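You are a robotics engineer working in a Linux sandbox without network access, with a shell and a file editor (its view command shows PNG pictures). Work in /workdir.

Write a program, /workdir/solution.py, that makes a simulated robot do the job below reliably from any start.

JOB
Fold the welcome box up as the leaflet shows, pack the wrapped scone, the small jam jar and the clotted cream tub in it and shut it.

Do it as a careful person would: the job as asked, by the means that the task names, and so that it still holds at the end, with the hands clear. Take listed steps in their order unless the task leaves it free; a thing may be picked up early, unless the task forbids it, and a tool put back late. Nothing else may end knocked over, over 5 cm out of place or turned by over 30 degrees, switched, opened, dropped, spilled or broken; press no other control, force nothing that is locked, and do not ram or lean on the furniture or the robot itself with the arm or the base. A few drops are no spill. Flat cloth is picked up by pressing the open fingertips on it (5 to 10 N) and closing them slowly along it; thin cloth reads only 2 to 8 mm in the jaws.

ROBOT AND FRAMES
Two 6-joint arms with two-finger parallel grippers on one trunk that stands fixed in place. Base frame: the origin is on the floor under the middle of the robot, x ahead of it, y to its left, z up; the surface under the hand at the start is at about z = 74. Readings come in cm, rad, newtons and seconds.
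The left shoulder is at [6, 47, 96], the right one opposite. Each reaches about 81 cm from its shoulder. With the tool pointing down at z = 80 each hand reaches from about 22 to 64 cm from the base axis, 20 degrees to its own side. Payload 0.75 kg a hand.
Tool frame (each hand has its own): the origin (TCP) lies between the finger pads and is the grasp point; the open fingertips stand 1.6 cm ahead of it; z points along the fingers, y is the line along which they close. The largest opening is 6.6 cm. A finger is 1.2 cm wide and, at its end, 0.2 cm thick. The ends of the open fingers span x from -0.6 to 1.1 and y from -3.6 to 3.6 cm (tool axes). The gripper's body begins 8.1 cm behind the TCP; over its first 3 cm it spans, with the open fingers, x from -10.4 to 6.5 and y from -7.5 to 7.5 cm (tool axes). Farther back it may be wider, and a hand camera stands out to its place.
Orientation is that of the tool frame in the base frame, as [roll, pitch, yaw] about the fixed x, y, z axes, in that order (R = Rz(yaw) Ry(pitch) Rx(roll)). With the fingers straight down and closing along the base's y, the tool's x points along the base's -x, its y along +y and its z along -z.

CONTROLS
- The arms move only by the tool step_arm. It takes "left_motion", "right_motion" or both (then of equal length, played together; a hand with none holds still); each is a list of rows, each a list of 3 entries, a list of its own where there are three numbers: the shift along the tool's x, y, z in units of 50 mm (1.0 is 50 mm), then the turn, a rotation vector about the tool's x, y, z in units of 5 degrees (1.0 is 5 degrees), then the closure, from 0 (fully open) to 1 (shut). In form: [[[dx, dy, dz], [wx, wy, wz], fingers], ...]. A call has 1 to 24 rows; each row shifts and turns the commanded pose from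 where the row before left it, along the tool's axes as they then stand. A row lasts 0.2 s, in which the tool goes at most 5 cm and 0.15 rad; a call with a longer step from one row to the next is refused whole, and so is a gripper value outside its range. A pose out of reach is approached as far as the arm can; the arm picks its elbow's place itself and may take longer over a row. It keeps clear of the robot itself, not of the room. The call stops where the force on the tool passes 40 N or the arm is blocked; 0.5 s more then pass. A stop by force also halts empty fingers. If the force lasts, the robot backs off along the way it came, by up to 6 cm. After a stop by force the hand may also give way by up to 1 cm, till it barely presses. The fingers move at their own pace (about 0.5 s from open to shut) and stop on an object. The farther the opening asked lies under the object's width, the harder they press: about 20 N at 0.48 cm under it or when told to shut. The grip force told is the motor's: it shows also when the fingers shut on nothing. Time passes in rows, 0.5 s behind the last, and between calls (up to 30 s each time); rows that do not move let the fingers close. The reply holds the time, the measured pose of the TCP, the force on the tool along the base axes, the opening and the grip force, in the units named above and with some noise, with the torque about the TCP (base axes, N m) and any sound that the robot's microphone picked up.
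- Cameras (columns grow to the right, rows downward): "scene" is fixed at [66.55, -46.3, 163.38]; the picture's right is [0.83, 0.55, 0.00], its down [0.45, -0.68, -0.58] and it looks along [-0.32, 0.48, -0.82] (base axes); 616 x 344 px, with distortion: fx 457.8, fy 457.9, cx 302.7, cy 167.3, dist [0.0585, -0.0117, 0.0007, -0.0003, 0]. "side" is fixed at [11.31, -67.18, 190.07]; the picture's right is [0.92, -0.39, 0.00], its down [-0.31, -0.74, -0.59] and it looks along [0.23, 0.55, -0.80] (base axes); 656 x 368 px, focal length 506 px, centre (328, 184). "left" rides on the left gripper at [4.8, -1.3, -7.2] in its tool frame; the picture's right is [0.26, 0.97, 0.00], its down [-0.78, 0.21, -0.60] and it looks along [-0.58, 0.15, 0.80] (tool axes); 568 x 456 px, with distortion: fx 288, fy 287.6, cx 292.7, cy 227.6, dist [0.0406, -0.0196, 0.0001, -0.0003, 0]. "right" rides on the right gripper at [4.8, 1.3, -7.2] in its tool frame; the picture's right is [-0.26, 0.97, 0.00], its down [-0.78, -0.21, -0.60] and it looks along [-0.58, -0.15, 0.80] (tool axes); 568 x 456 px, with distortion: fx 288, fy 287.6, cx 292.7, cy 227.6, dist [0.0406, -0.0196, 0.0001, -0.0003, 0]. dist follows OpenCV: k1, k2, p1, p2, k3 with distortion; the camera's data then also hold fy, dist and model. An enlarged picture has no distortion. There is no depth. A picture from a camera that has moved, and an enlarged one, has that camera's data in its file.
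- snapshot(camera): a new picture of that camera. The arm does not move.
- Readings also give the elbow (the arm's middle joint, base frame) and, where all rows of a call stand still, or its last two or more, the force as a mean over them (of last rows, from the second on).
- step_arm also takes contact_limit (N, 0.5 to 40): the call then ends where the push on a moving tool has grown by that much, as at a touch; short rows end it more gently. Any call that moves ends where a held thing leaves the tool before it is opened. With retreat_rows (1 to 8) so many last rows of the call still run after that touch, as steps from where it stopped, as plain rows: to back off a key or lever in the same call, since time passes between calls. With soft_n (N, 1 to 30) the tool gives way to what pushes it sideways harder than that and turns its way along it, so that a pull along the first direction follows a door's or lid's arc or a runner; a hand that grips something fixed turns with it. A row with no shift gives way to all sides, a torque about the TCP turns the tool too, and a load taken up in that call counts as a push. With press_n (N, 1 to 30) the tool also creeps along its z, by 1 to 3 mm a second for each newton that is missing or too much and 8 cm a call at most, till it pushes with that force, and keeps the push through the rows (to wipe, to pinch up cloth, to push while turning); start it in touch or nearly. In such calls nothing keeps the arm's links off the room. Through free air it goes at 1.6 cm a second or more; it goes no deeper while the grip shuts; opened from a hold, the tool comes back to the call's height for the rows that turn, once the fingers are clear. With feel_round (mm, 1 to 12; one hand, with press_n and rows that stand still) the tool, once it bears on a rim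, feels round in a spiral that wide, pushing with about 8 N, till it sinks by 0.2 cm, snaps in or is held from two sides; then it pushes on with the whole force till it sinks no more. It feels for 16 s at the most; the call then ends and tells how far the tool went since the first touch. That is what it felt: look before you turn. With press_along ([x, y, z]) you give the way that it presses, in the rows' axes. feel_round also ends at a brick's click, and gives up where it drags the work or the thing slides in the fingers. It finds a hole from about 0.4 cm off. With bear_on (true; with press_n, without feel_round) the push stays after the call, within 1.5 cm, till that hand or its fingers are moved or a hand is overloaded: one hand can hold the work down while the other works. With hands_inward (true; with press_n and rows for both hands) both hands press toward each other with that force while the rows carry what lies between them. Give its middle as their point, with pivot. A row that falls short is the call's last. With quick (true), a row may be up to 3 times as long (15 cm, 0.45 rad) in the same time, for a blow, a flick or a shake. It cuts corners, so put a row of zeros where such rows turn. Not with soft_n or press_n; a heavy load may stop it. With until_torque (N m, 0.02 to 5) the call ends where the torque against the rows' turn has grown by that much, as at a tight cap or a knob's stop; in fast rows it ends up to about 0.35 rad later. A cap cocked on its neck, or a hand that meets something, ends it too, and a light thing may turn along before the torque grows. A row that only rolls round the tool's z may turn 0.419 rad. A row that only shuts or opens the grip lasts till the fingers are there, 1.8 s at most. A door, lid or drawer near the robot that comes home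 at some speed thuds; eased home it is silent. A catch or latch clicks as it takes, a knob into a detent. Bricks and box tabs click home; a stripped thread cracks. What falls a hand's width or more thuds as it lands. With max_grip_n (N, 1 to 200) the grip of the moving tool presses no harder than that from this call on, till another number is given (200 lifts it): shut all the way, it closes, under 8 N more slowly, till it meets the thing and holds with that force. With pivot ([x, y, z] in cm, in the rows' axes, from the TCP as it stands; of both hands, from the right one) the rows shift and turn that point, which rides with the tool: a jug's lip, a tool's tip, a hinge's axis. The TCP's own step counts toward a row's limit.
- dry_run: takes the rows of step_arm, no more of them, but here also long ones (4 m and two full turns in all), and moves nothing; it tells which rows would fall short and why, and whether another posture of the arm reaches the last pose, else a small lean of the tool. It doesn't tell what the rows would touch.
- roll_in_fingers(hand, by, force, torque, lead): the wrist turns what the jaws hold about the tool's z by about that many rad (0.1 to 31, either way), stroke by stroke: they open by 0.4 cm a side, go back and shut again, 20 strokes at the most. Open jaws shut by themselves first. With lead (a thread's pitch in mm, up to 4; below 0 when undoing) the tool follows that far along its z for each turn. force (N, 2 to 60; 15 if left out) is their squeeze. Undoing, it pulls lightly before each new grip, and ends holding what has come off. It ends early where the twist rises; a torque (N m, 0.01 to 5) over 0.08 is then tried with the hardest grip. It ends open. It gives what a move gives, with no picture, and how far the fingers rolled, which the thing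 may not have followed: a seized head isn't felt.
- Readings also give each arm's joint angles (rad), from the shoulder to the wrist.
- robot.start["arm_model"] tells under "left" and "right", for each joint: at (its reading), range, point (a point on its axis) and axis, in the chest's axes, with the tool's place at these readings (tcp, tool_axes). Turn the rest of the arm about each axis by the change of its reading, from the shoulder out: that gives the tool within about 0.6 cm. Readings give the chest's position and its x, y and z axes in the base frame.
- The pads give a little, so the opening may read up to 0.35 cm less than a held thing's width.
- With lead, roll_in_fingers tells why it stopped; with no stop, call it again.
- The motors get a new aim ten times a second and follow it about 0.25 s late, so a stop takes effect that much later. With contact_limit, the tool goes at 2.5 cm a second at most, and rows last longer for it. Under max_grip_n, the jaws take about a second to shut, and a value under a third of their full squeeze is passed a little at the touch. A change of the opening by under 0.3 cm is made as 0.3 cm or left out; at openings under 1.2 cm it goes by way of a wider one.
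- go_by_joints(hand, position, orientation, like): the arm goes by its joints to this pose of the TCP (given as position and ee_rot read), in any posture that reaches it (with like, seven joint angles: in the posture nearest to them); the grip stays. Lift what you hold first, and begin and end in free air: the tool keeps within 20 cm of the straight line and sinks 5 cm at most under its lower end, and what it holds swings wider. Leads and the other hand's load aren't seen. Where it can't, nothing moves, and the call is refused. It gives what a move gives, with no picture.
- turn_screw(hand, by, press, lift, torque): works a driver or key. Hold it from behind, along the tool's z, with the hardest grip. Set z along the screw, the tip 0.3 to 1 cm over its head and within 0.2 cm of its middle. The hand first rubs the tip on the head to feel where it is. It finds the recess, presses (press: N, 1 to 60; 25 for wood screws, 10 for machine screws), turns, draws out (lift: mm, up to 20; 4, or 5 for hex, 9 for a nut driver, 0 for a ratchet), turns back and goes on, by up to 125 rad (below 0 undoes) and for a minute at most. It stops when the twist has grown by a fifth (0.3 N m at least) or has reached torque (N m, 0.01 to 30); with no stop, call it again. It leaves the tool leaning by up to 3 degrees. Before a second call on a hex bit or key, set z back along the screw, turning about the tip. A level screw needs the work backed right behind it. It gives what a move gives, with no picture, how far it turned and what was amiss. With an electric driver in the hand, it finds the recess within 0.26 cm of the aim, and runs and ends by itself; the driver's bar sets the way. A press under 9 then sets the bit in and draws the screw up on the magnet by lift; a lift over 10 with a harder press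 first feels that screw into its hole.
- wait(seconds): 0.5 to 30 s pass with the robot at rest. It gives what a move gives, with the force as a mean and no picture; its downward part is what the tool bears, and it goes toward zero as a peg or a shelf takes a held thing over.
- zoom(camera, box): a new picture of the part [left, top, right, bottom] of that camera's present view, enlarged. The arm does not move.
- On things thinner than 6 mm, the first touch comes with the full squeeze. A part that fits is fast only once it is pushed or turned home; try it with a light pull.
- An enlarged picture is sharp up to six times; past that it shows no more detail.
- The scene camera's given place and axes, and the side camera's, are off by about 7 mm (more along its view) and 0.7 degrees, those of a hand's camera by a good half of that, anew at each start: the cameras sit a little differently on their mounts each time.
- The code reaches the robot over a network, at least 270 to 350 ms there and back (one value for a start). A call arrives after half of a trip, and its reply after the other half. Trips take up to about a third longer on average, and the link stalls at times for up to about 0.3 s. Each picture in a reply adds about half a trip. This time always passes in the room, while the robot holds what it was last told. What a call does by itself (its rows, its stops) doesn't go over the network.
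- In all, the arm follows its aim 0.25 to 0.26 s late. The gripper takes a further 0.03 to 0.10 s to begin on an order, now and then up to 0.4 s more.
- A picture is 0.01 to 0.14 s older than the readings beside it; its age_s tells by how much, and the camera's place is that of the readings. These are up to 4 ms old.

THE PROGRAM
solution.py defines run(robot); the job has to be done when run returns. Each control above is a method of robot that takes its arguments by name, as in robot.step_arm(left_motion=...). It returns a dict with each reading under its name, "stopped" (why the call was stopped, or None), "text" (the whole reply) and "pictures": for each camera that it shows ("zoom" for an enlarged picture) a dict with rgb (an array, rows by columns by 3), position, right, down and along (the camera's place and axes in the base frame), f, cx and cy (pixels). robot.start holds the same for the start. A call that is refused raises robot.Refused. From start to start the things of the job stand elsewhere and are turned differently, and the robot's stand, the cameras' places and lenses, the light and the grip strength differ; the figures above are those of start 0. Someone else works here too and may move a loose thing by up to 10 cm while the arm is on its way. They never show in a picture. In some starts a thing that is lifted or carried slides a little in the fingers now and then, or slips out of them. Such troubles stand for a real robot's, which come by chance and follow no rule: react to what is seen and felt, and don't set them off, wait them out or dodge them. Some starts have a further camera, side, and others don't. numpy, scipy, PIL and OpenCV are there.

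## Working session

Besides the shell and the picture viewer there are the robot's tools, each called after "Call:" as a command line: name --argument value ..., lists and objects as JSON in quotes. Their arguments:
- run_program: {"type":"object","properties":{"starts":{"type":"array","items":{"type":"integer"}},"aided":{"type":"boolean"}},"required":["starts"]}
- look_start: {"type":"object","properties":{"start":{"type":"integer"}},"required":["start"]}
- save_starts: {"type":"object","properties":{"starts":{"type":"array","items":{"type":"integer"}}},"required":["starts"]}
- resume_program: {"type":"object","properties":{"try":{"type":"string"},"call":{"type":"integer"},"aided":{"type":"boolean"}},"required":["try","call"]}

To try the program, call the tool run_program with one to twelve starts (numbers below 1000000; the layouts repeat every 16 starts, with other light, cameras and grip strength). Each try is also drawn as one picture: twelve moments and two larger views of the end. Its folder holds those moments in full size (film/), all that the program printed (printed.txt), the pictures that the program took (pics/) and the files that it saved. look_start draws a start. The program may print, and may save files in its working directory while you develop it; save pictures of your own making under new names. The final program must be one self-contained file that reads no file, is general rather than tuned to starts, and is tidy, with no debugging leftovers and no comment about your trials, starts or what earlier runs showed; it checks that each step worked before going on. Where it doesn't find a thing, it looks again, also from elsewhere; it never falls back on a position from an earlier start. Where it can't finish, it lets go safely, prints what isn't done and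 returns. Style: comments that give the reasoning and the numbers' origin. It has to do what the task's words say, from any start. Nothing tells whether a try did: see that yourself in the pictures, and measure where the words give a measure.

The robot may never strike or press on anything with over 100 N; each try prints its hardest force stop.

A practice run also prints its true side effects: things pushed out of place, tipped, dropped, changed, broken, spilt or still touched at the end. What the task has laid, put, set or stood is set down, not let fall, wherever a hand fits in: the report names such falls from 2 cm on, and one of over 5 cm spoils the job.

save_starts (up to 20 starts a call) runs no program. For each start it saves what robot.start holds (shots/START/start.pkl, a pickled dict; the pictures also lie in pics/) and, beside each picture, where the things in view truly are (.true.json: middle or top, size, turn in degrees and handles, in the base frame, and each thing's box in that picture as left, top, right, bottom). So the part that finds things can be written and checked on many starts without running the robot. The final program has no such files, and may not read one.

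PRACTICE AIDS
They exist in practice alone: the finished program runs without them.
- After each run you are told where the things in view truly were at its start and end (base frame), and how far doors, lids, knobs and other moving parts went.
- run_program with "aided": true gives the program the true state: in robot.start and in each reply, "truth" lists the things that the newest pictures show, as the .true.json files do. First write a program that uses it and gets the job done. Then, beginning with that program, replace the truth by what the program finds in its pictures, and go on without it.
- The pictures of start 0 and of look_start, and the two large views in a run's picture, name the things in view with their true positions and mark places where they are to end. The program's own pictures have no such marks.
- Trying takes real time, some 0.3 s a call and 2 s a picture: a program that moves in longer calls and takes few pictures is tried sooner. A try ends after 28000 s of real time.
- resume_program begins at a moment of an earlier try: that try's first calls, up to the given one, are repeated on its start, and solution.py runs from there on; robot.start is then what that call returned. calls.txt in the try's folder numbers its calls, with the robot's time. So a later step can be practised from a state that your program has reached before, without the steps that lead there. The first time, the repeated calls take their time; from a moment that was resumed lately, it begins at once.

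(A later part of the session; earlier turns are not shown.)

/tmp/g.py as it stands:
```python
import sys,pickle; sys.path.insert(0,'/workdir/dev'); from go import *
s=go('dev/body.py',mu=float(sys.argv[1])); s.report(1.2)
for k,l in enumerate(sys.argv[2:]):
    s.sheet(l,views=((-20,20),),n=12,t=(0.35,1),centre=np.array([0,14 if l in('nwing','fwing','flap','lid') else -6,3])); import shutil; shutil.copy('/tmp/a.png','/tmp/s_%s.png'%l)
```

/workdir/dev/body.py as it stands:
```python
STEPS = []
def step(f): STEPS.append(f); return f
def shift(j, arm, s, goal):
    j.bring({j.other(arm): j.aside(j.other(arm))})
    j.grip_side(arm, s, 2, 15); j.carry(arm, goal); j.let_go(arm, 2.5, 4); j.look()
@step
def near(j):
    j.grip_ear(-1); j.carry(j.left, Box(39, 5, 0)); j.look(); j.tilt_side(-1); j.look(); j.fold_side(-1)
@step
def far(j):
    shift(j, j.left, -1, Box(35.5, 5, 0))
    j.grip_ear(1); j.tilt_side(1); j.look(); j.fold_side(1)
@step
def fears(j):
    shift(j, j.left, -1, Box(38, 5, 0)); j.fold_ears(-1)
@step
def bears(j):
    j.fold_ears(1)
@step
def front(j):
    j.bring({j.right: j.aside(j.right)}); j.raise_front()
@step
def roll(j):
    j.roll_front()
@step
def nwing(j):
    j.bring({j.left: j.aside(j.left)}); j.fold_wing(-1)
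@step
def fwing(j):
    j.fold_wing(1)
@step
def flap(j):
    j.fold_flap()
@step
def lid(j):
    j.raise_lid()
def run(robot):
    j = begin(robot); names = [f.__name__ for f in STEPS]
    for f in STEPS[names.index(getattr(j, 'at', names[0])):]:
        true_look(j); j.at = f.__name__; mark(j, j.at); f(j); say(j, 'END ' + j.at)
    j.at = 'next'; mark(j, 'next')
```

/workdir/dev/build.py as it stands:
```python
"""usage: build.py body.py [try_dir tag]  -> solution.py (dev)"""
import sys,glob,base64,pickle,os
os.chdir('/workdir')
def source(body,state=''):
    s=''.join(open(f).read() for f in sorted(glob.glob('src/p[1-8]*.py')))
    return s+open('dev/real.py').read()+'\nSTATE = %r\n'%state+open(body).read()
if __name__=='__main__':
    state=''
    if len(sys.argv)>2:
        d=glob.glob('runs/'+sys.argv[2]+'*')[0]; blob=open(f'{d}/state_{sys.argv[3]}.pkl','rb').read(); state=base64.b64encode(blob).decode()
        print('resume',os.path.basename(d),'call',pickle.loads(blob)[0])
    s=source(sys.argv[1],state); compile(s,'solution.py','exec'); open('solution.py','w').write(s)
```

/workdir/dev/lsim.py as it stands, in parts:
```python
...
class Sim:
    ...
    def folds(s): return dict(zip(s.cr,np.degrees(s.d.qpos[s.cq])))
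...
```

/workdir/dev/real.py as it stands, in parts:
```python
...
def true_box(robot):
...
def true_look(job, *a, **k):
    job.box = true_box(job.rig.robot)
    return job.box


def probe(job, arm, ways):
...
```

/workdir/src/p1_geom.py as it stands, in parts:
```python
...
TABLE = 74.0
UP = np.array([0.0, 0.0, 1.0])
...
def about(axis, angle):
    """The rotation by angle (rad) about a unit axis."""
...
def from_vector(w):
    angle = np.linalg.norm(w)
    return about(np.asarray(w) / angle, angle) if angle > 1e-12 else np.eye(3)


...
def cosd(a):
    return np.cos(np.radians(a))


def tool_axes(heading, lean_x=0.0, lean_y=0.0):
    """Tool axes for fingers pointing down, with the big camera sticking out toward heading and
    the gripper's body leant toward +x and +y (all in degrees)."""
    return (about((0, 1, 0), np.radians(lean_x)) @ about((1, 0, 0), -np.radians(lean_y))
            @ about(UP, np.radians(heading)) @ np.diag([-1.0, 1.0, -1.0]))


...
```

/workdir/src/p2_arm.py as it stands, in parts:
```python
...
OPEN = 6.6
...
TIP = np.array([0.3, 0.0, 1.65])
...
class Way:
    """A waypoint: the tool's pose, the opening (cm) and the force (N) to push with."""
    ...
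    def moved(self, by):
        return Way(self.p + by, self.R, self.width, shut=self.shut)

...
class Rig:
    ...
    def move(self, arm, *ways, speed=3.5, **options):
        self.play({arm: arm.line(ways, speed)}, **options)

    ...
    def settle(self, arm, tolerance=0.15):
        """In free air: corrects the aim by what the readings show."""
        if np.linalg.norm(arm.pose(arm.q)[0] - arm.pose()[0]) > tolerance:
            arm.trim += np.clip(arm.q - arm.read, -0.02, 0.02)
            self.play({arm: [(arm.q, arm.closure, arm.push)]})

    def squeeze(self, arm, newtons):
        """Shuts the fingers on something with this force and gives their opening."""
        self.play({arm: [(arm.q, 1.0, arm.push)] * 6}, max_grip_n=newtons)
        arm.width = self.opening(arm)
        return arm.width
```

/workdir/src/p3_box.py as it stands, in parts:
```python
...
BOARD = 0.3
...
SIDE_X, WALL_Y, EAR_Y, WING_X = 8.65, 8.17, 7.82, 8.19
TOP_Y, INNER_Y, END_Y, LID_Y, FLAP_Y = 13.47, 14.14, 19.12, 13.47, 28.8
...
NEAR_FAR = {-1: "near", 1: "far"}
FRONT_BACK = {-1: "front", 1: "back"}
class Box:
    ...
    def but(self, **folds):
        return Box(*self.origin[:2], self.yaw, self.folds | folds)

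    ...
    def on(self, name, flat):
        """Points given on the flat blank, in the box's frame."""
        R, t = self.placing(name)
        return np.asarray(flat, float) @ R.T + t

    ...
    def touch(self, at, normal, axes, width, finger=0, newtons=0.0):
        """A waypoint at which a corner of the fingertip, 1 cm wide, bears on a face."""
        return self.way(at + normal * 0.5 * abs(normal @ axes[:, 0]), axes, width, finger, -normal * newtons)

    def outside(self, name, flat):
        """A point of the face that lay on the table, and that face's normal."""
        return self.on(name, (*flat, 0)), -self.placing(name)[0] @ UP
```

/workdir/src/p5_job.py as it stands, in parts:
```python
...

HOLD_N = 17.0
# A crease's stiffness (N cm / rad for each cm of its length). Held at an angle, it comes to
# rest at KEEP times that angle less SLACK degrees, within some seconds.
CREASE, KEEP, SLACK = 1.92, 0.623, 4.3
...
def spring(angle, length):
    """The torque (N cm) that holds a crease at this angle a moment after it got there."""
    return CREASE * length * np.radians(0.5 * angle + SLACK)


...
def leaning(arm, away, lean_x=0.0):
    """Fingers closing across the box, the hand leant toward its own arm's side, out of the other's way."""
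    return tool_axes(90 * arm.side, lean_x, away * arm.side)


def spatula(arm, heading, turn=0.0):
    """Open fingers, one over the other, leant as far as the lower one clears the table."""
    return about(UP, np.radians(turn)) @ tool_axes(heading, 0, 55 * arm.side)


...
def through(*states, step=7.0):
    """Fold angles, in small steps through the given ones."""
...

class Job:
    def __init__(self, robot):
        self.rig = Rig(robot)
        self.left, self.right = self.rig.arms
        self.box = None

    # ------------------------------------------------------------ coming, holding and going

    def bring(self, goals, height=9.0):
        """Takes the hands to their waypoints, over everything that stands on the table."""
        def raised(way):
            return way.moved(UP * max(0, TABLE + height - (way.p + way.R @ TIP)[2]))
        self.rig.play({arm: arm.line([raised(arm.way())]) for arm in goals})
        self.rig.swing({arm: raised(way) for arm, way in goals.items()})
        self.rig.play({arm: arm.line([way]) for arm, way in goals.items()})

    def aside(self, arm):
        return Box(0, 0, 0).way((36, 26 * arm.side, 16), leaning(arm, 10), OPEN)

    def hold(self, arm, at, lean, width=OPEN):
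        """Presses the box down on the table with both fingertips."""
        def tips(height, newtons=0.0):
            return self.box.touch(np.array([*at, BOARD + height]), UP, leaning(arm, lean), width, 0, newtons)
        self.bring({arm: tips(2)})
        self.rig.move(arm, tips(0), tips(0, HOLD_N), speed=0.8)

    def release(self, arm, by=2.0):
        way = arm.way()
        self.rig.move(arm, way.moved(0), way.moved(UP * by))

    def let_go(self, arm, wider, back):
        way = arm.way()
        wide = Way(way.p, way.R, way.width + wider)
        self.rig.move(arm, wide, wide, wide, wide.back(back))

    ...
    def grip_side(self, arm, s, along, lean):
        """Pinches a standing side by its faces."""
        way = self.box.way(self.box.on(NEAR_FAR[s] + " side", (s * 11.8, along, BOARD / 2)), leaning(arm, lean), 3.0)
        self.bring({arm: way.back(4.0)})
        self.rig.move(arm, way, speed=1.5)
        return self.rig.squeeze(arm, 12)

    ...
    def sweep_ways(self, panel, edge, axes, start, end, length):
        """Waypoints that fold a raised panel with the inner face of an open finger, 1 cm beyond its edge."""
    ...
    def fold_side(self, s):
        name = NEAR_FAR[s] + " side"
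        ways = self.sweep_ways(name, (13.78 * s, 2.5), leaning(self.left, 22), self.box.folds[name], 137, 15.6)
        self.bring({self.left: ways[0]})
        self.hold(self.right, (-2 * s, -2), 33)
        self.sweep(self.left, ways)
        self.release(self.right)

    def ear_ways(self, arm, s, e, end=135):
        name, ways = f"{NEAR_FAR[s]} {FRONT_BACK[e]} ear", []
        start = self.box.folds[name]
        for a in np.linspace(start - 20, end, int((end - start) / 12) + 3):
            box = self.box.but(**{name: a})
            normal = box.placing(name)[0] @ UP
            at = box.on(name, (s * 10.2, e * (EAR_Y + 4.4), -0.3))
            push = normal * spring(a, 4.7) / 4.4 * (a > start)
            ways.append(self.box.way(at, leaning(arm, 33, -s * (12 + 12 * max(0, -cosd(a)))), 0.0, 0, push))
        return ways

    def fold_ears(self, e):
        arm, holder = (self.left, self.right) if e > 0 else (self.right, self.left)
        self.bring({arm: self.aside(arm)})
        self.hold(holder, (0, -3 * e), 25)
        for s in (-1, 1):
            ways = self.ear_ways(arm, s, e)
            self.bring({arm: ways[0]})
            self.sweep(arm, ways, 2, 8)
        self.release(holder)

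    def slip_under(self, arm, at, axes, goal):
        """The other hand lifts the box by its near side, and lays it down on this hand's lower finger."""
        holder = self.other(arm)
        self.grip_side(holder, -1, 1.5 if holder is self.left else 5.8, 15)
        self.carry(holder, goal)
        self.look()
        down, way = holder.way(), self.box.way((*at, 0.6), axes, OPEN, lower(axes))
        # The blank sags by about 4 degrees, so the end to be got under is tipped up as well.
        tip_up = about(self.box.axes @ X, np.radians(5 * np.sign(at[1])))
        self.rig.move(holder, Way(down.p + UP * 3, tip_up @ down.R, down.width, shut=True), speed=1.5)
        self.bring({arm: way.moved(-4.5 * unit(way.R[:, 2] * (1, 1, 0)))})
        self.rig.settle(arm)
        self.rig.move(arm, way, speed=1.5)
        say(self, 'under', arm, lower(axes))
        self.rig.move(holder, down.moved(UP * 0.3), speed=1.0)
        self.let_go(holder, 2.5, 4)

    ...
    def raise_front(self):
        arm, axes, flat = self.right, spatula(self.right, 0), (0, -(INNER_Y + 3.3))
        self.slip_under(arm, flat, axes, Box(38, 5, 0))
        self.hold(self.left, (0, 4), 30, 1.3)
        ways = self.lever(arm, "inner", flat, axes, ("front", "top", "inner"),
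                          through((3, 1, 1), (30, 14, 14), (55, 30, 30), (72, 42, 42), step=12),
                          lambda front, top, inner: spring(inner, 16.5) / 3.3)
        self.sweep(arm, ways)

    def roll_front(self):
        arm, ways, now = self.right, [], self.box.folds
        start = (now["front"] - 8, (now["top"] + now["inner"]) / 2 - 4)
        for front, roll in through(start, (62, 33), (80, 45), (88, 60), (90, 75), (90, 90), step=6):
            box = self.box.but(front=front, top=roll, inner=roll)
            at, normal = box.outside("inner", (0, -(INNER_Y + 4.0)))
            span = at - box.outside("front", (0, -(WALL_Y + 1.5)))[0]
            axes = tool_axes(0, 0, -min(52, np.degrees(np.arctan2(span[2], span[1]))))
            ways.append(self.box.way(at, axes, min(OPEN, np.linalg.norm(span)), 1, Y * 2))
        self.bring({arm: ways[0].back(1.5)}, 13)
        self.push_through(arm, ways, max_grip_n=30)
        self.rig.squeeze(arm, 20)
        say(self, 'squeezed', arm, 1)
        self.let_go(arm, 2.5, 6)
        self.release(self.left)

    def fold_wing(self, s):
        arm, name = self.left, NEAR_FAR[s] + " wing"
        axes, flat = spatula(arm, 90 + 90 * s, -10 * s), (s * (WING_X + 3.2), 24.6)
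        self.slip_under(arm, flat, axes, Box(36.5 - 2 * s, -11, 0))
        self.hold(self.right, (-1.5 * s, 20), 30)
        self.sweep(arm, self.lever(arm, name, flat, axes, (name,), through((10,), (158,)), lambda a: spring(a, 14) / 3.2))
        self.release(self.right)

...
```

View /tmp/a.png

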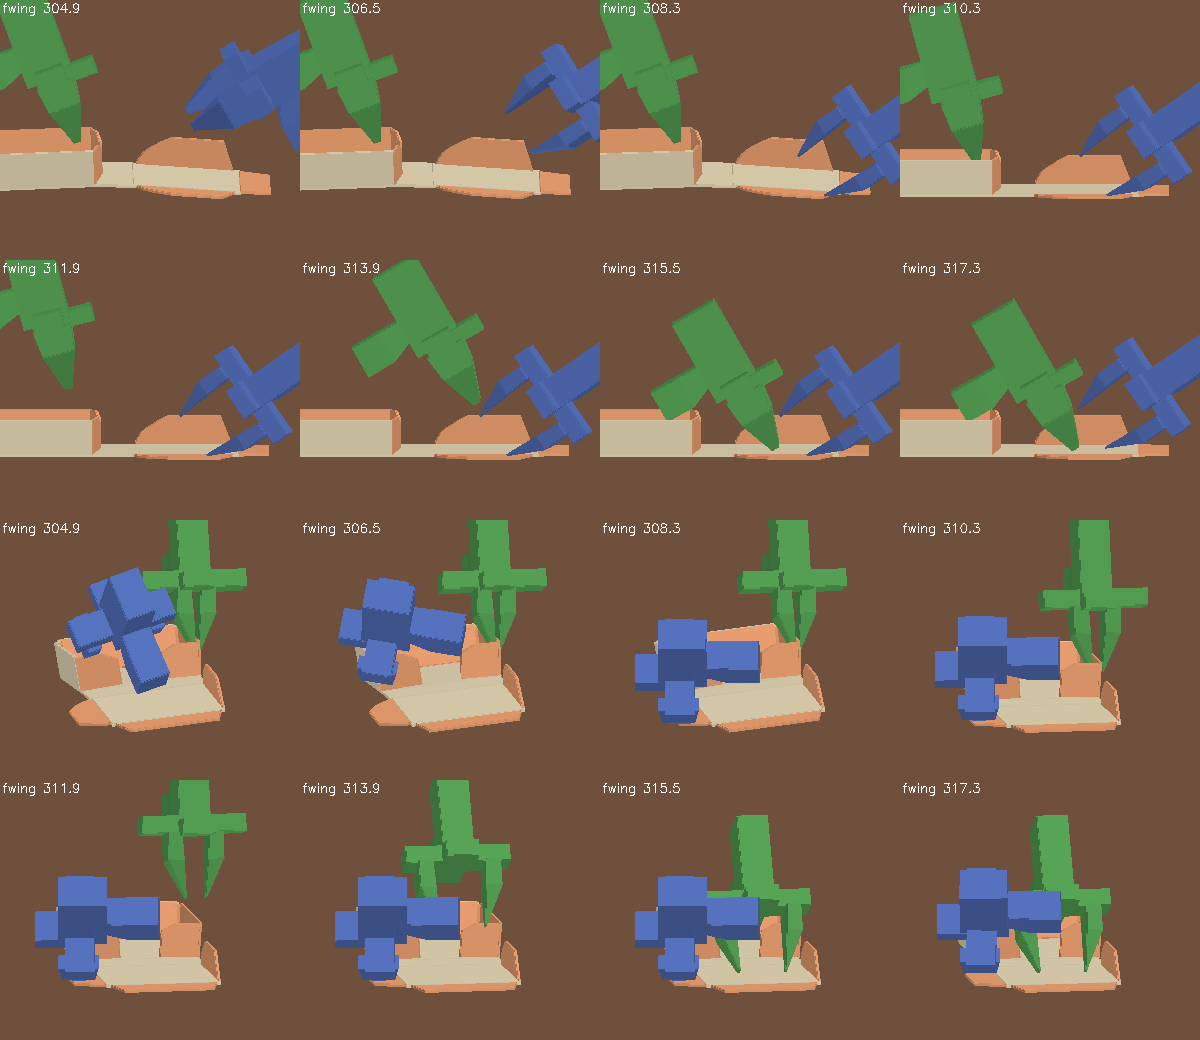

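```bash
cd /workdir && python3 - <<'E'
s=open('src/p5_job.py').read()
s=s.replace('''        way = self.box.way(self.box.on(NEAR_FAR[s] + " side", (s * 11.8, along, BOARD / 2)), leaning(arm, lean), 3.0)
''','''        name = NEAR_FAR[s] + " side"
        axes = leaning(arm, lean, s * (90 - self.box.folds[name]))
        way = self.box.way(self.box.on(name, (s * 11.5, along, BOARD / 2)), axes, 3.0)
''')
s=s.replace('''        tip_up = about(self.box.axes @ X, np.radians(5 * np.sign(at[1])))
        self.rig.move(holder, Way(down.p + UP * 3, tip_up''','''        tip_up = from_vector(self.box.axes @ np.radians((5 * np.sign(at[1]), -3, 0)))
        self.rig.move(holder, Way(down.p + UP * 3.5, tip_up''')
s=s.replace("spatula(self.right, 0), (0, -(INNER_Y + 3.3))","spatula(self.right, 180), (0, -(INNER_Y + 3.3))")
s=s.replace("self.hold(self.left, (0, 4), 30, 1.3)","self.hold(self.left, (0, 4.8), 30, 1.3)")
s=s.replace("self.let_go(arm, 2.5, 6)\n        self.release(self.left)","self.let_go(arm, 2.5, 6)\n        self.release(self.left)\n        self.bring({self.left: self.aside(self.left), arm: self.aside(arm)})")
s=s.replace('''class Job:''','''def over(xy, heading, lean, height, width=OPEN, shut=False):
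    """Fingertips level on both sides of a point, the hand leant back from its heading."""
    R = about(UP, np.radians(heading)) @ tool_axes(0, -lean)
    return Way(np.array([*xy, TABLE + height]) - R @ TIP, R, width, shut=shut)


def bearing(arm, xy):
    to = np.asarray(xy) - arm.chain.points[1][:2]
    return np.degrees(np.arctan2(to[1], to[0]))


class Job:''')
s+='''
    def pick(self, arm, name, lean):
        at = self.items[name]
        way = over(at, bearing(arm, at), lean, GRIP_Z)
        self.bring({arm: way.moved(UP * 4)})
        self.rig.settle(arm)
        self.rig.move(arm, way, speed=1.0)
        return self.rig.squeeze(arm, 4)

    def put(self, arm, xy, heading, lean, floor, over_all):
        way = over(xy, heading, lean, floor + GRIP_Z + 0.15, arm.width, True)
        now = arm.way()
        self.rig.move(arm, Way(now.p + UP * over_all, now.R, now.width, shut=True), speed=1.5)
        self.rig.move(arm, Way(way.p + UP * over_all, way.R, way.width, shut=True), speed=2.5)
        self.rig.settle(arm)
        self.rig.move(arm, way, speed=0.8)
        wide = Way(way.p, way.R, min(OPEN, way.width + 1.0))
        self.rig.move(arm, wide, wide, wide, wide.moved(UP * over_all), speed=1.5)
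'''
s=s.replace("HOLD_N = 17.0\n","HOLD_N = 17.0\nGRIP_Z = 1.1\n")
open('src/p5_job.py','w').write(s)
s=open('dev/real.py').read()
s=s.replace('''    job.box = true_box(job.rig.robot)
''','''    job.box = true_box(job.rig.robot)
    T = job.rig.robot.truth
    job.items = {k: np.array(T[n]['centre'][:2]) for k, n in (('scone', 'wrapped scone'), ('jar', 'small jam jar'), ('tub', 'clotted cream tub')) if n in T}
''')
open('dev/real.py','w').write(s)
s=open('dev/body.py').read()
s=s.replace('''@step
def near(j):''','''@step
def park(j):
    for name, to in (('jar', (54.5, -25)), ('tub', (54.5, -16))):
        if name in j.items: print(name, j.pick(j.right, name, 10)); j.put(j.right, to, bearing(j.right, to), 10, 0, 4)
    j.bring({j.right: j.aside(j.right)})
@step
def near(j):''').replace("j.bring({j.left: j.aside(j.left)}); j.fold_wing(-1)","j.fold_wing(-1)")
open('dev/body.py','w').write(s)
E
python3 /tmp/g.py 1.5 | grep -v "^END \(near\|far\|fears\|bears\)" | cut -c1-250 | tail -24
```

```text
under tip[-11.78, 25.75, 0.21] F[-7, 12, 12] w6.61 box(39.0 -11.7 0.5 ) front=89 top=83 inner=83 lid=2 flap=2 ns=86 nw=-1 nfe=89 nbe=79 fs=86 ffe=89 fbe=79
pushed [ 0.3 -0.1  0.4] tip[-5.91, 26.07, 1.61] F[-1, -5, -3] w6.52 box(38.9 -12.4 0.1 ) front=89 top=83 inner=83 ns=86 nw=157 nfe=89 nbe=79 fs=86 ffe=89 fbe=79
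END nwing  box(38.9 -12.5 0.1 ) front=89 top=83 inner=83 ns=86 nw=92 nfe=89 nbe=79 fs=86 ffe=89 fbe=79
under tip[11.41, 25.65, 0.54] F[-17, 11, 11] w6.61 box(34.3 -11.4 -1.0 ) front=89 top=83 inner=83 lid=-1 ns=86 nw=92 nfe=89 nbe=79 fs=86 ffe=89 fbe=79
pushed [-0.3 -0.6  0.5] tip[6.17, 25.28, 1.72] F[6, 2, 13] w6.54 box(34.7 -12.0 2.8 ) front=89 top=83 inner=83 flap=1 ns=86 nw=92 nfe=89 nbe=78 fs=86 fw=153 ffe=89 fbe=79
END fwing  box(34.8 -12.0 2.9 ) front=89 top=83 inner=83 ns=86 nw=92 nfe=89 nbe=78 fs=86 fw=89 ffe=89 fbe=79
under tip[-0.16, 32.83, 0.4] F[-12, 9, 12] w6.61 box(36.3 -11.8 -0.9 ) front=89 top=83 inner=83 back=2 lid=2 flap=1 ns=86 nw=92 nfe=89 nbe=78 fs=86 fw=89 ffe=89 fbe=79
pushed [ 0.6 -0.3  0.7] tip[-0.42, 27.45, 0.42] F[-3, 5, 2] w6.52 box(36.1 -12.1 -0.1 ) front=89 top=83 inner=83 flap=1 ns=86 nw=92 nfe=89 nbe=79 fs=86 fw=89 ffe=89 fbe=79
END flap  box(36.1 -12.2 -0.5 ) front=89 top=83 inner=83 ns=86 nw=92 nfe=89 nbe=79 fs=86 fw=89 ffe=89 fbe=79
under tip[-0.02, 27.28, 0.65] F[-12, 10, 13] w6.60 box(36.4 -11.5 -0.5 ) front=89 top=83 inner=83 back=-1 flap=9 ns=86 nw=92 nfe=89 nbe=79 fs=86 fw=89 ffe=89 fbe=79
pushed [ 0.1  0.1 -0. ] tip[-0.12, 7.75, 17.69] F[-14, 14, -1] w6.60 box(36.4 -11.6 -0.9 ) front=89 top=83 inner=83 back=1 lid=-1 ns=86 nw=92 nfe=89 nbe=79 fs=86 fw=89 ffe=89 fbe=79
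END lid  box(36.4 -11.6 -0.9 ) front=89 top=83 inner=83 back=1 lid=-1 ns=86 nw=92 nfe=89 nbe=79 fs=86 fw=89 ffe=89 fbe=79
sim 419 s real 27 s
  park:  || GAPS  
  near: left finger1 | table 18N, left finger1 | near back ear 8N, back | left finger-1 10N, left finger-1 | near back ear 13N, left finger-1 | table 6N, base | right finger1 5N, base | right finger-1 5N, left finger1 | near side 19N, base | left fin
  far: left finger-1 | near side 4N, left finger1 | near side 5N, left finger1 | table 14N, far back ear | left finger1 10N, back | left finger-1 11N, far back ear | left finger-1 10N, base | right finger1 6N, base | right finger-1 19N, base | left f
  fears: left finger1 | near side 4N, left finger-1 | near side 4N, base | left finger1 7N, base | left finger-1 5N, near front ear | right finger1 17N, near front ear | right finger-1 1N, far front ear | right finger-1 9N, far front ear | right fing
  bears: base | right finger1 5N, base | right finger-1 7N, left finger-1 | near back ear 23N, left finger1 | near back ear 3N, far back ear | left finger1 10N, far back ear | left finger-1 3N || GAPS  j4 0.25
  front: left finger-1 | near side 7N, left finger1 | near side 6N, inner | right finger1 5N, base | left finger1 5N, base | left finger-1 5N || GAPS  j4 0.37
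  roll: base | left finger1 25N, base | left finger-1 16N, inner | right finger1 9N, front | right finger-1 24N, far back ear | left finger-1 13N, left finger1 | near back ear 12N || GAPS left cam | right rail 0.9 
  nwing: near side | right finger1 10N, near side | right finger-1 6N, left finger1 | near wing 15N, lid | right finger-1 5N, lid | right finger1 6N || GAPS far back ear | right d405 1.0 
  fwing: near side | right finger1 9N, near side | right finger-1 7N, far wing | left finger-1 14N, lid | right finger1 6N, lid | right finger-1 6N || GAPS near back ear | right d405 1.1 j4 0.43
  flap: near side | right finger1 9N, near side | right finger-1 7N, flap | left finger1 5N, lid | right finger1 8N, lid | right finger-1 6N, left finger1 | lid 23N || GAPS  
  lid: near side | right finger1 10N, near side | right finger-1 6N, flap | left finger1 3N, left finger1 | lid 4N, base | right finger1 5N, base | right finger-1 5N || GAPS right body | top 0.9, inner | right body 1.1, front | right body 1.1 
```

```bash
cd /workdir && sed -i "s/say(self, 'under', arm, lower(axes))/say(self, 'under', arm, lower(axes)); self.rig.robot.snapshot(camera=arm.name) if type(self.rig.robot._r).__name__ != 'Sim' else 0/" src/p5_job.py && python3 dev/build.py dev/body.py
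```

```text
(no output)
```

Call:
run_program --starts '[5]' --aided true

```text
start 5: the program crashed; ended at 400 s after 199 calls; force stops 1, the hardest at 40 N; side effects: cream tea box is still touched; cream tea box roll is still touched; cream tea box inner is still touched; picture: runs/040_start5/film.png
truly, at the start (base frame, cm): welcome box middle [44.8, 3.0, 74.1], turned -6.0 degrees; wrapped scone middle [61.6, -16.2, 75.5], turned 135.0 degrees; welcome box inside top [44.8, 3.2, 74.3], turned -6.0 degrees; small jam jar middle [44.7, -21.6, 75.6], turned 63.0 degrees; clotted cream tub middle [38.3, -30.2, 75.3], turned -17.0 degrees; welcome box left side middle [33.6, 4.3, 74.1], turned to -0.0 degrees (shut 90.0, open 0.0); welcome box left back ear middle [34.8, 15.0, 74.1], turned to 0.0 degrees (shut 90.0, open 0.0); welcome box back wall middle [46.0, 13.8, 74.1], turned to -0.0 degrees (shut 90.0, open 0.0); welcome box left front ear middle [32.4, -6.4, 74.1], turned to -0.0 degrees (shut 90.0, open 0.0); welcome box front wall middle [43.6, -7.7, 74.1], turned to -0.0 degrees (shut 90.0, open 0.0); welcome box inner wall middle [43.0, -13.6, 74.1], turned to -0.0 degrees (shut 90.0, open 0.0); welcome box left lid wing middle [37.0, 25.5, 74.1], turned to 0.0 degrees (shut 90.0, open 0.0); welcome box wall top middle [43.3, -10.7, 74.1], turned to -0.0 degrees (shut 90.0, open 0.0); welcome box lid middle [47.2, 24.0, 74.1], turned to 0.0 degrees (shut 90.0, open 0.0); welcome box right side middle [56.1, 1.8, 74.1], turned to -0.0 degrees (shut 90.0, open 0.0); welcome box right back ear middle [57.2, 12.5, 74.1], turned to 0.0 degrees (shut 90.0, open 0.0)
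truly, at the end (base frame, cm): welcome box middle [39.5, 6.1, 76.9], turned 3.0 degrees; wrapped scone middle [61.6, -16.2, 75.5], turned 135.0 degrees; welcome box inside top [39.4, 6.3, 77.0], turned 3.0 degrees; small jam jar middle [55.0, -24.7, 75.6], turned 53.0 degrees; clotted cream tub middle [55.0, -15.7, 75.3], turned -10.0 degrees; welcome box front wall middle [40.0, -3.8, 81.0], turned to 11.3 degrees (shut 90.0, open 0.0); welcome box wall top middle [40.2, -6.4, 82.6], turned to 1.7 degrees (shut 90.0, open 0.0); welcome box back wall middle [38.9, 16.5, 74.1], turned to 19.8 degrees (shut 90.0, open 0.0); welcome box inner wall middle [40.3, -8.8, 84.2], turned to 1.0 degrees (shut 90.0, open 0.0); welcome box left front ear middle [33.4, -1.1, 82.8], turned to 76.6 degrees (shut 90.0, open 0.0); welcome box left back ear middle [32.5, 14.7, 77.1], turned to 79.4 degrees (shut 90.0, open 0.0); welcome box right back ear middle [46.8, 15.8, 77.6], turned to 77.3 degrees (shut 90.0, open 0.0); welcome box right front ear middle [49.5, -2.4, 83.0], turned to 17.2 degrees (shut 90.0, open 0.0); welcome box left side middle [30.2, 6.5, 79.4], turned to 76.7 degrees (shut 90.0, open 0.0); welcome box right side middle [49.6, 7.4, 78.9], turned to 54.2 degrees (shut 90.0, open 0.0); welcome box lid middle [38.3, 26.8, 74.1], turned to -0.0 degrees (shut 90.0, open 0.0)
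truly, parts that move: welcome box left side turns from 90 (shut) to 0 (open) degrees: -0 at the start, -0.4 to 140.3 on the way, 76.7 at the end; welcome box left back ear turns from 90 (shut) to 0 (open) degrees: 0 at the start, -11.9 to 138.9 on the way, 79.4 at the end; welcome box back wall turns from 90 (shut) to 0 (open) degrees: -0 at the start, -2.6 to 23.2 on the way, 19.8 at the end; welcome box left front ear turns from 90 (shut) to 0 (open) degrees: -0 at the start, -11.9 to 138.3 on the way, 76.6 at the end; welcome box front wall turns from 90 (shut) to 0 (open) degrees: -0 at the start, -7.9 to 11.6 on the way, 11.3 at the end; welcome box inner wall turns from 90 (shut) to 0 (open) degrees: -0 at the start, -0 to 14.6 on the way, 1 at the end; welcome box left lid wing turns from 90 (shut) to 0 (open) degrees: 0 at the start, 0 to 0.8 on the way, 0.8 at the end; welcome box wall top turns from 90 (shut) to 0 (open) degrees: -0 at the start, -0 to 14.6 on the way, 1.7 at the end
0.4 -0.5] tip[7.92, -6.0, 3.76] F[13, -8, 10] w0.00 box(37.9 5.3 0.7 t2) front=-6 top=5 inner=1 back=2 ns=78 nw~1 nfe=78 nbe=-1 fs=122 fw~1 ffe=12 fbe=-1
END fears  box(37.4 4.9 -3.1 t0) inner=1 ns=78 nw~1 nfe=78 nbe=-1 fs=76 fw~1 ffe=5 fbe=-1
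[bears call 144 t=294]
pushed [ 0.1  0.2 -0. ] tip[-5.54, 4.99, 2.31] F[4, -3, -6] w0.00 box(37.4 4.9 -3.1 t0) inner=1 ns=77 nw~1 nfe=77 nbe=136 fs=76 fw~1 ffe=5 fbe=-1
pushed [-0.2 -0.  -0.2] tip[5.68, 5.2, 2.36] F[4, -3, -5] w0.00 box(37.4 4.8 -3.0 t0) inner=1 ns=77 nw~1 nfe=77 nbe=80 fs=71 fw~1 ffe=5 fbe=133
END bears  box(37.4 4.8 -3.0 t0) inner~1 ns=77 nw~1 nfe=77 nbe=80 fs=71 fw=1 ffe=5 fbe=78
[front call 174 t=351]
under tip[-0.07, -16.94, 0.59] F[-7, -5, 4] w6.60 box(38.1 4.9 -0.8 t7) inner=1 lid~1 ns=69 nw=1 nfe=77 nbe=80 fs=71 fw~1 ffe=5 fbe=78
   STOP stopped in row 6 (right hand): the force on the tool passed its limit at 40 N (the readings are from after the stop); the commanded pose is now the measured one
Traceback (most recent call last):
  File "solution.py", line 879, in run
    true_look(j); j.at = f.__name__; mark(j, j.at); f(j); say(j, 'END ' + j.at)
                                                    ~^^^
  File "solution.py", line 860, in front
    j.bring({j.right: j.aside(j.right)}); j.raise_front()
                                          ~~~~~~~~~~~~~^^
  File "solution.py", line 663, in raise_front
    self.sweep(arm, ways)
    ~~~~~~~~~~^^^^^^^^^^^
  File "solution.py", line 593, in sweep
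    holder, hold = self.other(arm), self.push_through(arm, ways, waits=waits)
                                    ~~~~~~~~~~~~~~~~~^^^^^^^^^^^^^^^^^^^^^^^^
  File "solution.py", line 583, in push_through
    self.rig.play({arm: steps, holder: [(holder.q, holder.closure, hold - push * (1, 1, 0))
    ~~~~~~~~~~~~~^^^^^^^^^^^^^^^^^^^^^^^^^^^^^^^^^^^^^^^^^^^^^^^^^^^^^^^^^^^^^^^^^^^^^^^^^^
  File "solution.py", line 280, in play
    raise Stopped(reply["stopped"])
<run_path>.Stopped: stopped in row 6 (right hand): the force on the tool passed its limit at 40 N (the readings are from after the stop); the commanded pose is now the measured one
```

```bash
cd /workdir && head -14 runs/040_start5/printed.txt | cut -c1-170; ls runs/040_start5/pics runs/040_start5/film
```

```text
[park call 0 t=0]
jar 3.96
tub 4.94
END park  box(44.8 3.0 -6.2 t0) 
[near call 23 t=45]
missed tip[-13.23, 9.53, 0.26] F[-11, 8, 13] w4.85 box(44.8 3.0 -6.2 t0) 
pushed [-0.4 -0.3  0.1] tip[-5.73, 2.55, 2.95] F[-2, -1, 1] w6.47 box(39.3 5.4 1.8 t0) ns=139 nfe=-10 nbe=-10 fs=1 fw~1
END near  box(39.4 5.4 1.8 t0) ns=83 nfe=-1 nbe=-1 fs=1 fw~1
[far call 62 t=127]
pushed [0.8 0.2 0.4] tip[0.04, 2.22, 2.94] F[8, -8, -2] w6.53 box(34.9 5.3 2.9 t0) ns=81 nw~1 nfe=-1 nbe=-1 fs=130 fw~1 ffe=-1 fbe=-1
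END far  box(34.9 5.3 2.9 t0) ns=81 nw~1 nfe=-1 nbe=-1 fs=76 fw=1 ffe=-1 fbe=-1
[fears call 104 t=220]
pushed [ 0.3 -0.1  0.1] tip[-5.62, -5.2, 2.26] F[8, 8, -6] w0.00 box(38.1 5.2 0.8 t0) ns=78 nw~1 nfe=135 nbe=-1 fs=76 fw~1 ffe=-1 fbe=-1
pushed [-0.8  0.4 -0.5] tip[7.92, -6.0, 3.76] F[13, -8, 10] w0.00 box(37.9 5.3 0.7 t2) front=-6 top=5 inner=1 back=2 ns=78 nw~1 nfe=78 nbe=-1 fs=122 fw~1 ffe=12 fbe=-1
runs/040_start5/film:
00_0s.png
01_23s.png
02_45s.png
03_62s.png
04_85s.png
05_109s.png
06_140s.png
07_182s.png
08_227s.png
09_267s.png
10_335s.png
11_400s.png

runs/040_start5/pics:
000_left.json
000_left.png
000_right.json
000_right.png
000_scene.json
000_scene.png
000_side.json
000_side.png
230_right.json
230_right.png
```

View /workdir/runs/040_start5/film.png

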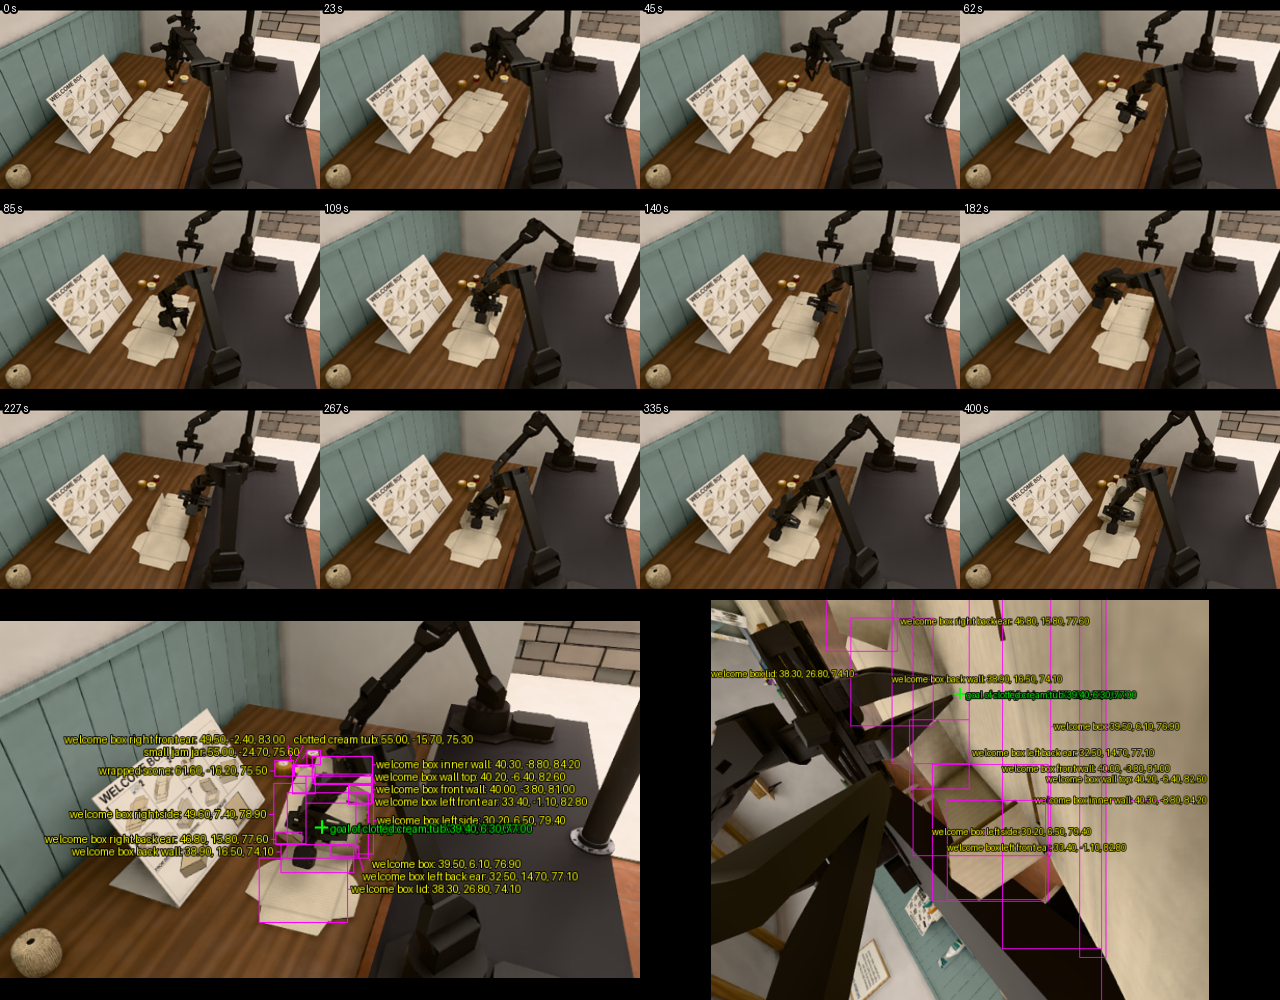

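View /workdir/runs/040_start5/pics/230_right.png

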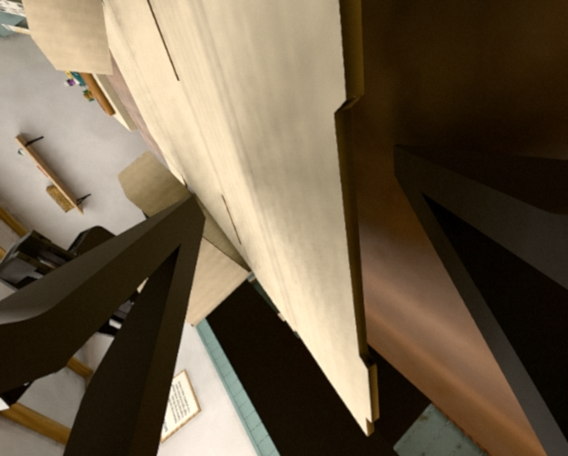

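```bash
cd /workdir
python3 - <<'E'
s=open('src/p5_job.py').read()
a=s.index('    def ear_ways'); b=s.index('    def fold_ears')
s=s[:a]+'''    def ear_ways(self, arm, s, e, end=137):
        """The ear is pushed low down, by the inner face of the outer finger: a push higher up
        would lean the side in, and the ear would dig into the wall that still lies flat."""
        name, ways = f"{NEAR_FAR[s]} {FRONT_BACK[e]} ear", []
        start = self.box.folds[name]
        for a, in through((start - 20,), (end,), step=10):
            at, normal = self.box.but(**{name: a}).outside(name, (s * 9.9, e * (EAR_Y + 4.4)))
            axes = leaning(arm, 33, -s * 26 * max(0, -cosd(a)))
            ways.append(self.box.touch(at, normal, axes, 3.0, np.sign(s * axes[0, 1]), spring(a, 4.7) / 4.4 * (a > start)))
        return ways

'''+s[b:]
s=s.replace('''        self.rig.move(arm, tips(0), tips(0, HOLD_N), speed=0.8)
''','''        self.rig.move(arm, tips(0), tips(0, HOLD_N), speed=0.8)
        self.look()
''')
s=s.replace('''        ways = self.sweep_ways(name, (13.78 * s, 2.5), leaning(self.left, 22), self.box.folds[name], 137, 15.6)
        self.bring({self.left: ways[0]})
        self.hold(self.right, (-2 * s, -2), 33)
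''','''        self.hold(self.right, (-2 * s, -2), 33)
        ways = self.sweep_ways(name, (13.78 * s, 2.5), leaning(self.left, 22), self.box.folds[name], 141, 15.6)
        self.bring({self.left: ways[0]})
''')
s=s.replace("self.hold(self.left, (0, 4.8), 30, 1.3)","self.hold(self.left, (0, 4.2), 30, 0.0)")
s=s.replace("ways.append(self.box.way(at, axes, min(OPEN, np.linalg.norm(span)), 1, Y * 2))","ways.append(self.box.way(at + X * 2, axes, min(OPEN, np.linalg.norm(span)), 1, Y * 2))")
s=s.replace("self.hold(self.left, (0, 4.2), 30, 0.0)","self.hold(self.left, (0, 4.2), 30, 0.0)")
open('src/p5_job.py','w').write(s)
E
python3 /tmp/g.py 1.5 | cut -c1-330 | grep -v "wing:\|flap:\|lid:" | sed -n '2,16p;28,40p'
```

```text
pushed [ 0.7  0.5 -0.4] tip[-6.13, 2.24, 2.89] F[-25, 11, 21] w6.67 box(40.4 4.9 -0.1 ) ns=136 nfe=-14 nbe=-13 fs=1
END near  box(40.5 4.9 -0.1 ) ns=79 nbe=3
pushed [-0.9 -0.2 -0.4] tip[-0.41, 2.47, 2.85] F[15, -2, 18] w6.66 box(34.0 4.9 2.0 ) ns=79 nbe=3 fs=133 ffe=-9 fbe=-10
END far  box(33.8 5.0 2.7 ) ns=79 nbe=3 fs=77
pushed [0.3 0.1 0.3] tip[-2.93, -4.86, 0.97] F[-16, -20, 9] w3.00 box(38.0 5.1 0.1 ) ns=80 nfe=139 nbe=3 fs=77
pushed [-0.4  0.3  0. ] tip[2.96, -4.96, 1.12] F[16, 13, -10] w3.00 box(38.0 5.1 0.1 ) ns=79 nfe=80 nbe=3 fs=79 ffe=138
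END fears  box(38.0 5.1 0.1 ) ns=79 nfe=80 nbe=3 fs=77 ffe=80
pushed [ 0.3 -0.1  0.3] tip[-2.86, 4.81, 0.97] F[-15, 14, 9] w3.00 box(38.0 5.1 0.2 ) ns=80 nfe=80 nbe=139 fs=77 ffe=80
pushed [-0.3 -0.3  0. ] tip[2.96, 4.93, 1.07] F[14, -7, -6] w3.00 box(38.0 5.0 0.2 ) ns=79 nfe=80 nbe=80 fs=79 ffe=80 fbe=138
END bears  box(38.0 5.0 0.2 ) ns=79 nfe=80 nbe=80 fs=77 ffe=80 fbe=80
under tip[0.08, -17.0, 0.61] F[-13, -9, 12] w6.60 box(38.1 4.6 -0.4 ) front=-1 back=-1 ns=73 nfe=80 nbe=80 fs=77 ffe=80 fbe=80
pushed [-0.1  0.1  0.1] tip[-0.05, -6.68, 7.22] F[-5, -9, -3] w6.59 box(38.0 5.0 -0.2 ) front=71 top=48 inner=38 ns=78 nfe=85 nbe=80 fs=77 ffe=84 fbe=80
END front  box(38.0 5.0 -0.2 ) front=39 top=25 inner=18 ns=79 nfe=81 nbe=80 fs=77 ffe=80 fbe=80
   SOUND a click
pushed [-0.3 -0.2 -0.8] tip[2.12, -7.37, 1.66] F[-39, -60, 11] w1.32 box(38.0 5.0 0.1 ) front=91 top=90 inner=90 ns=87 nfe=90 nbe=80 fs=87 ffe=90 fbe=80
```

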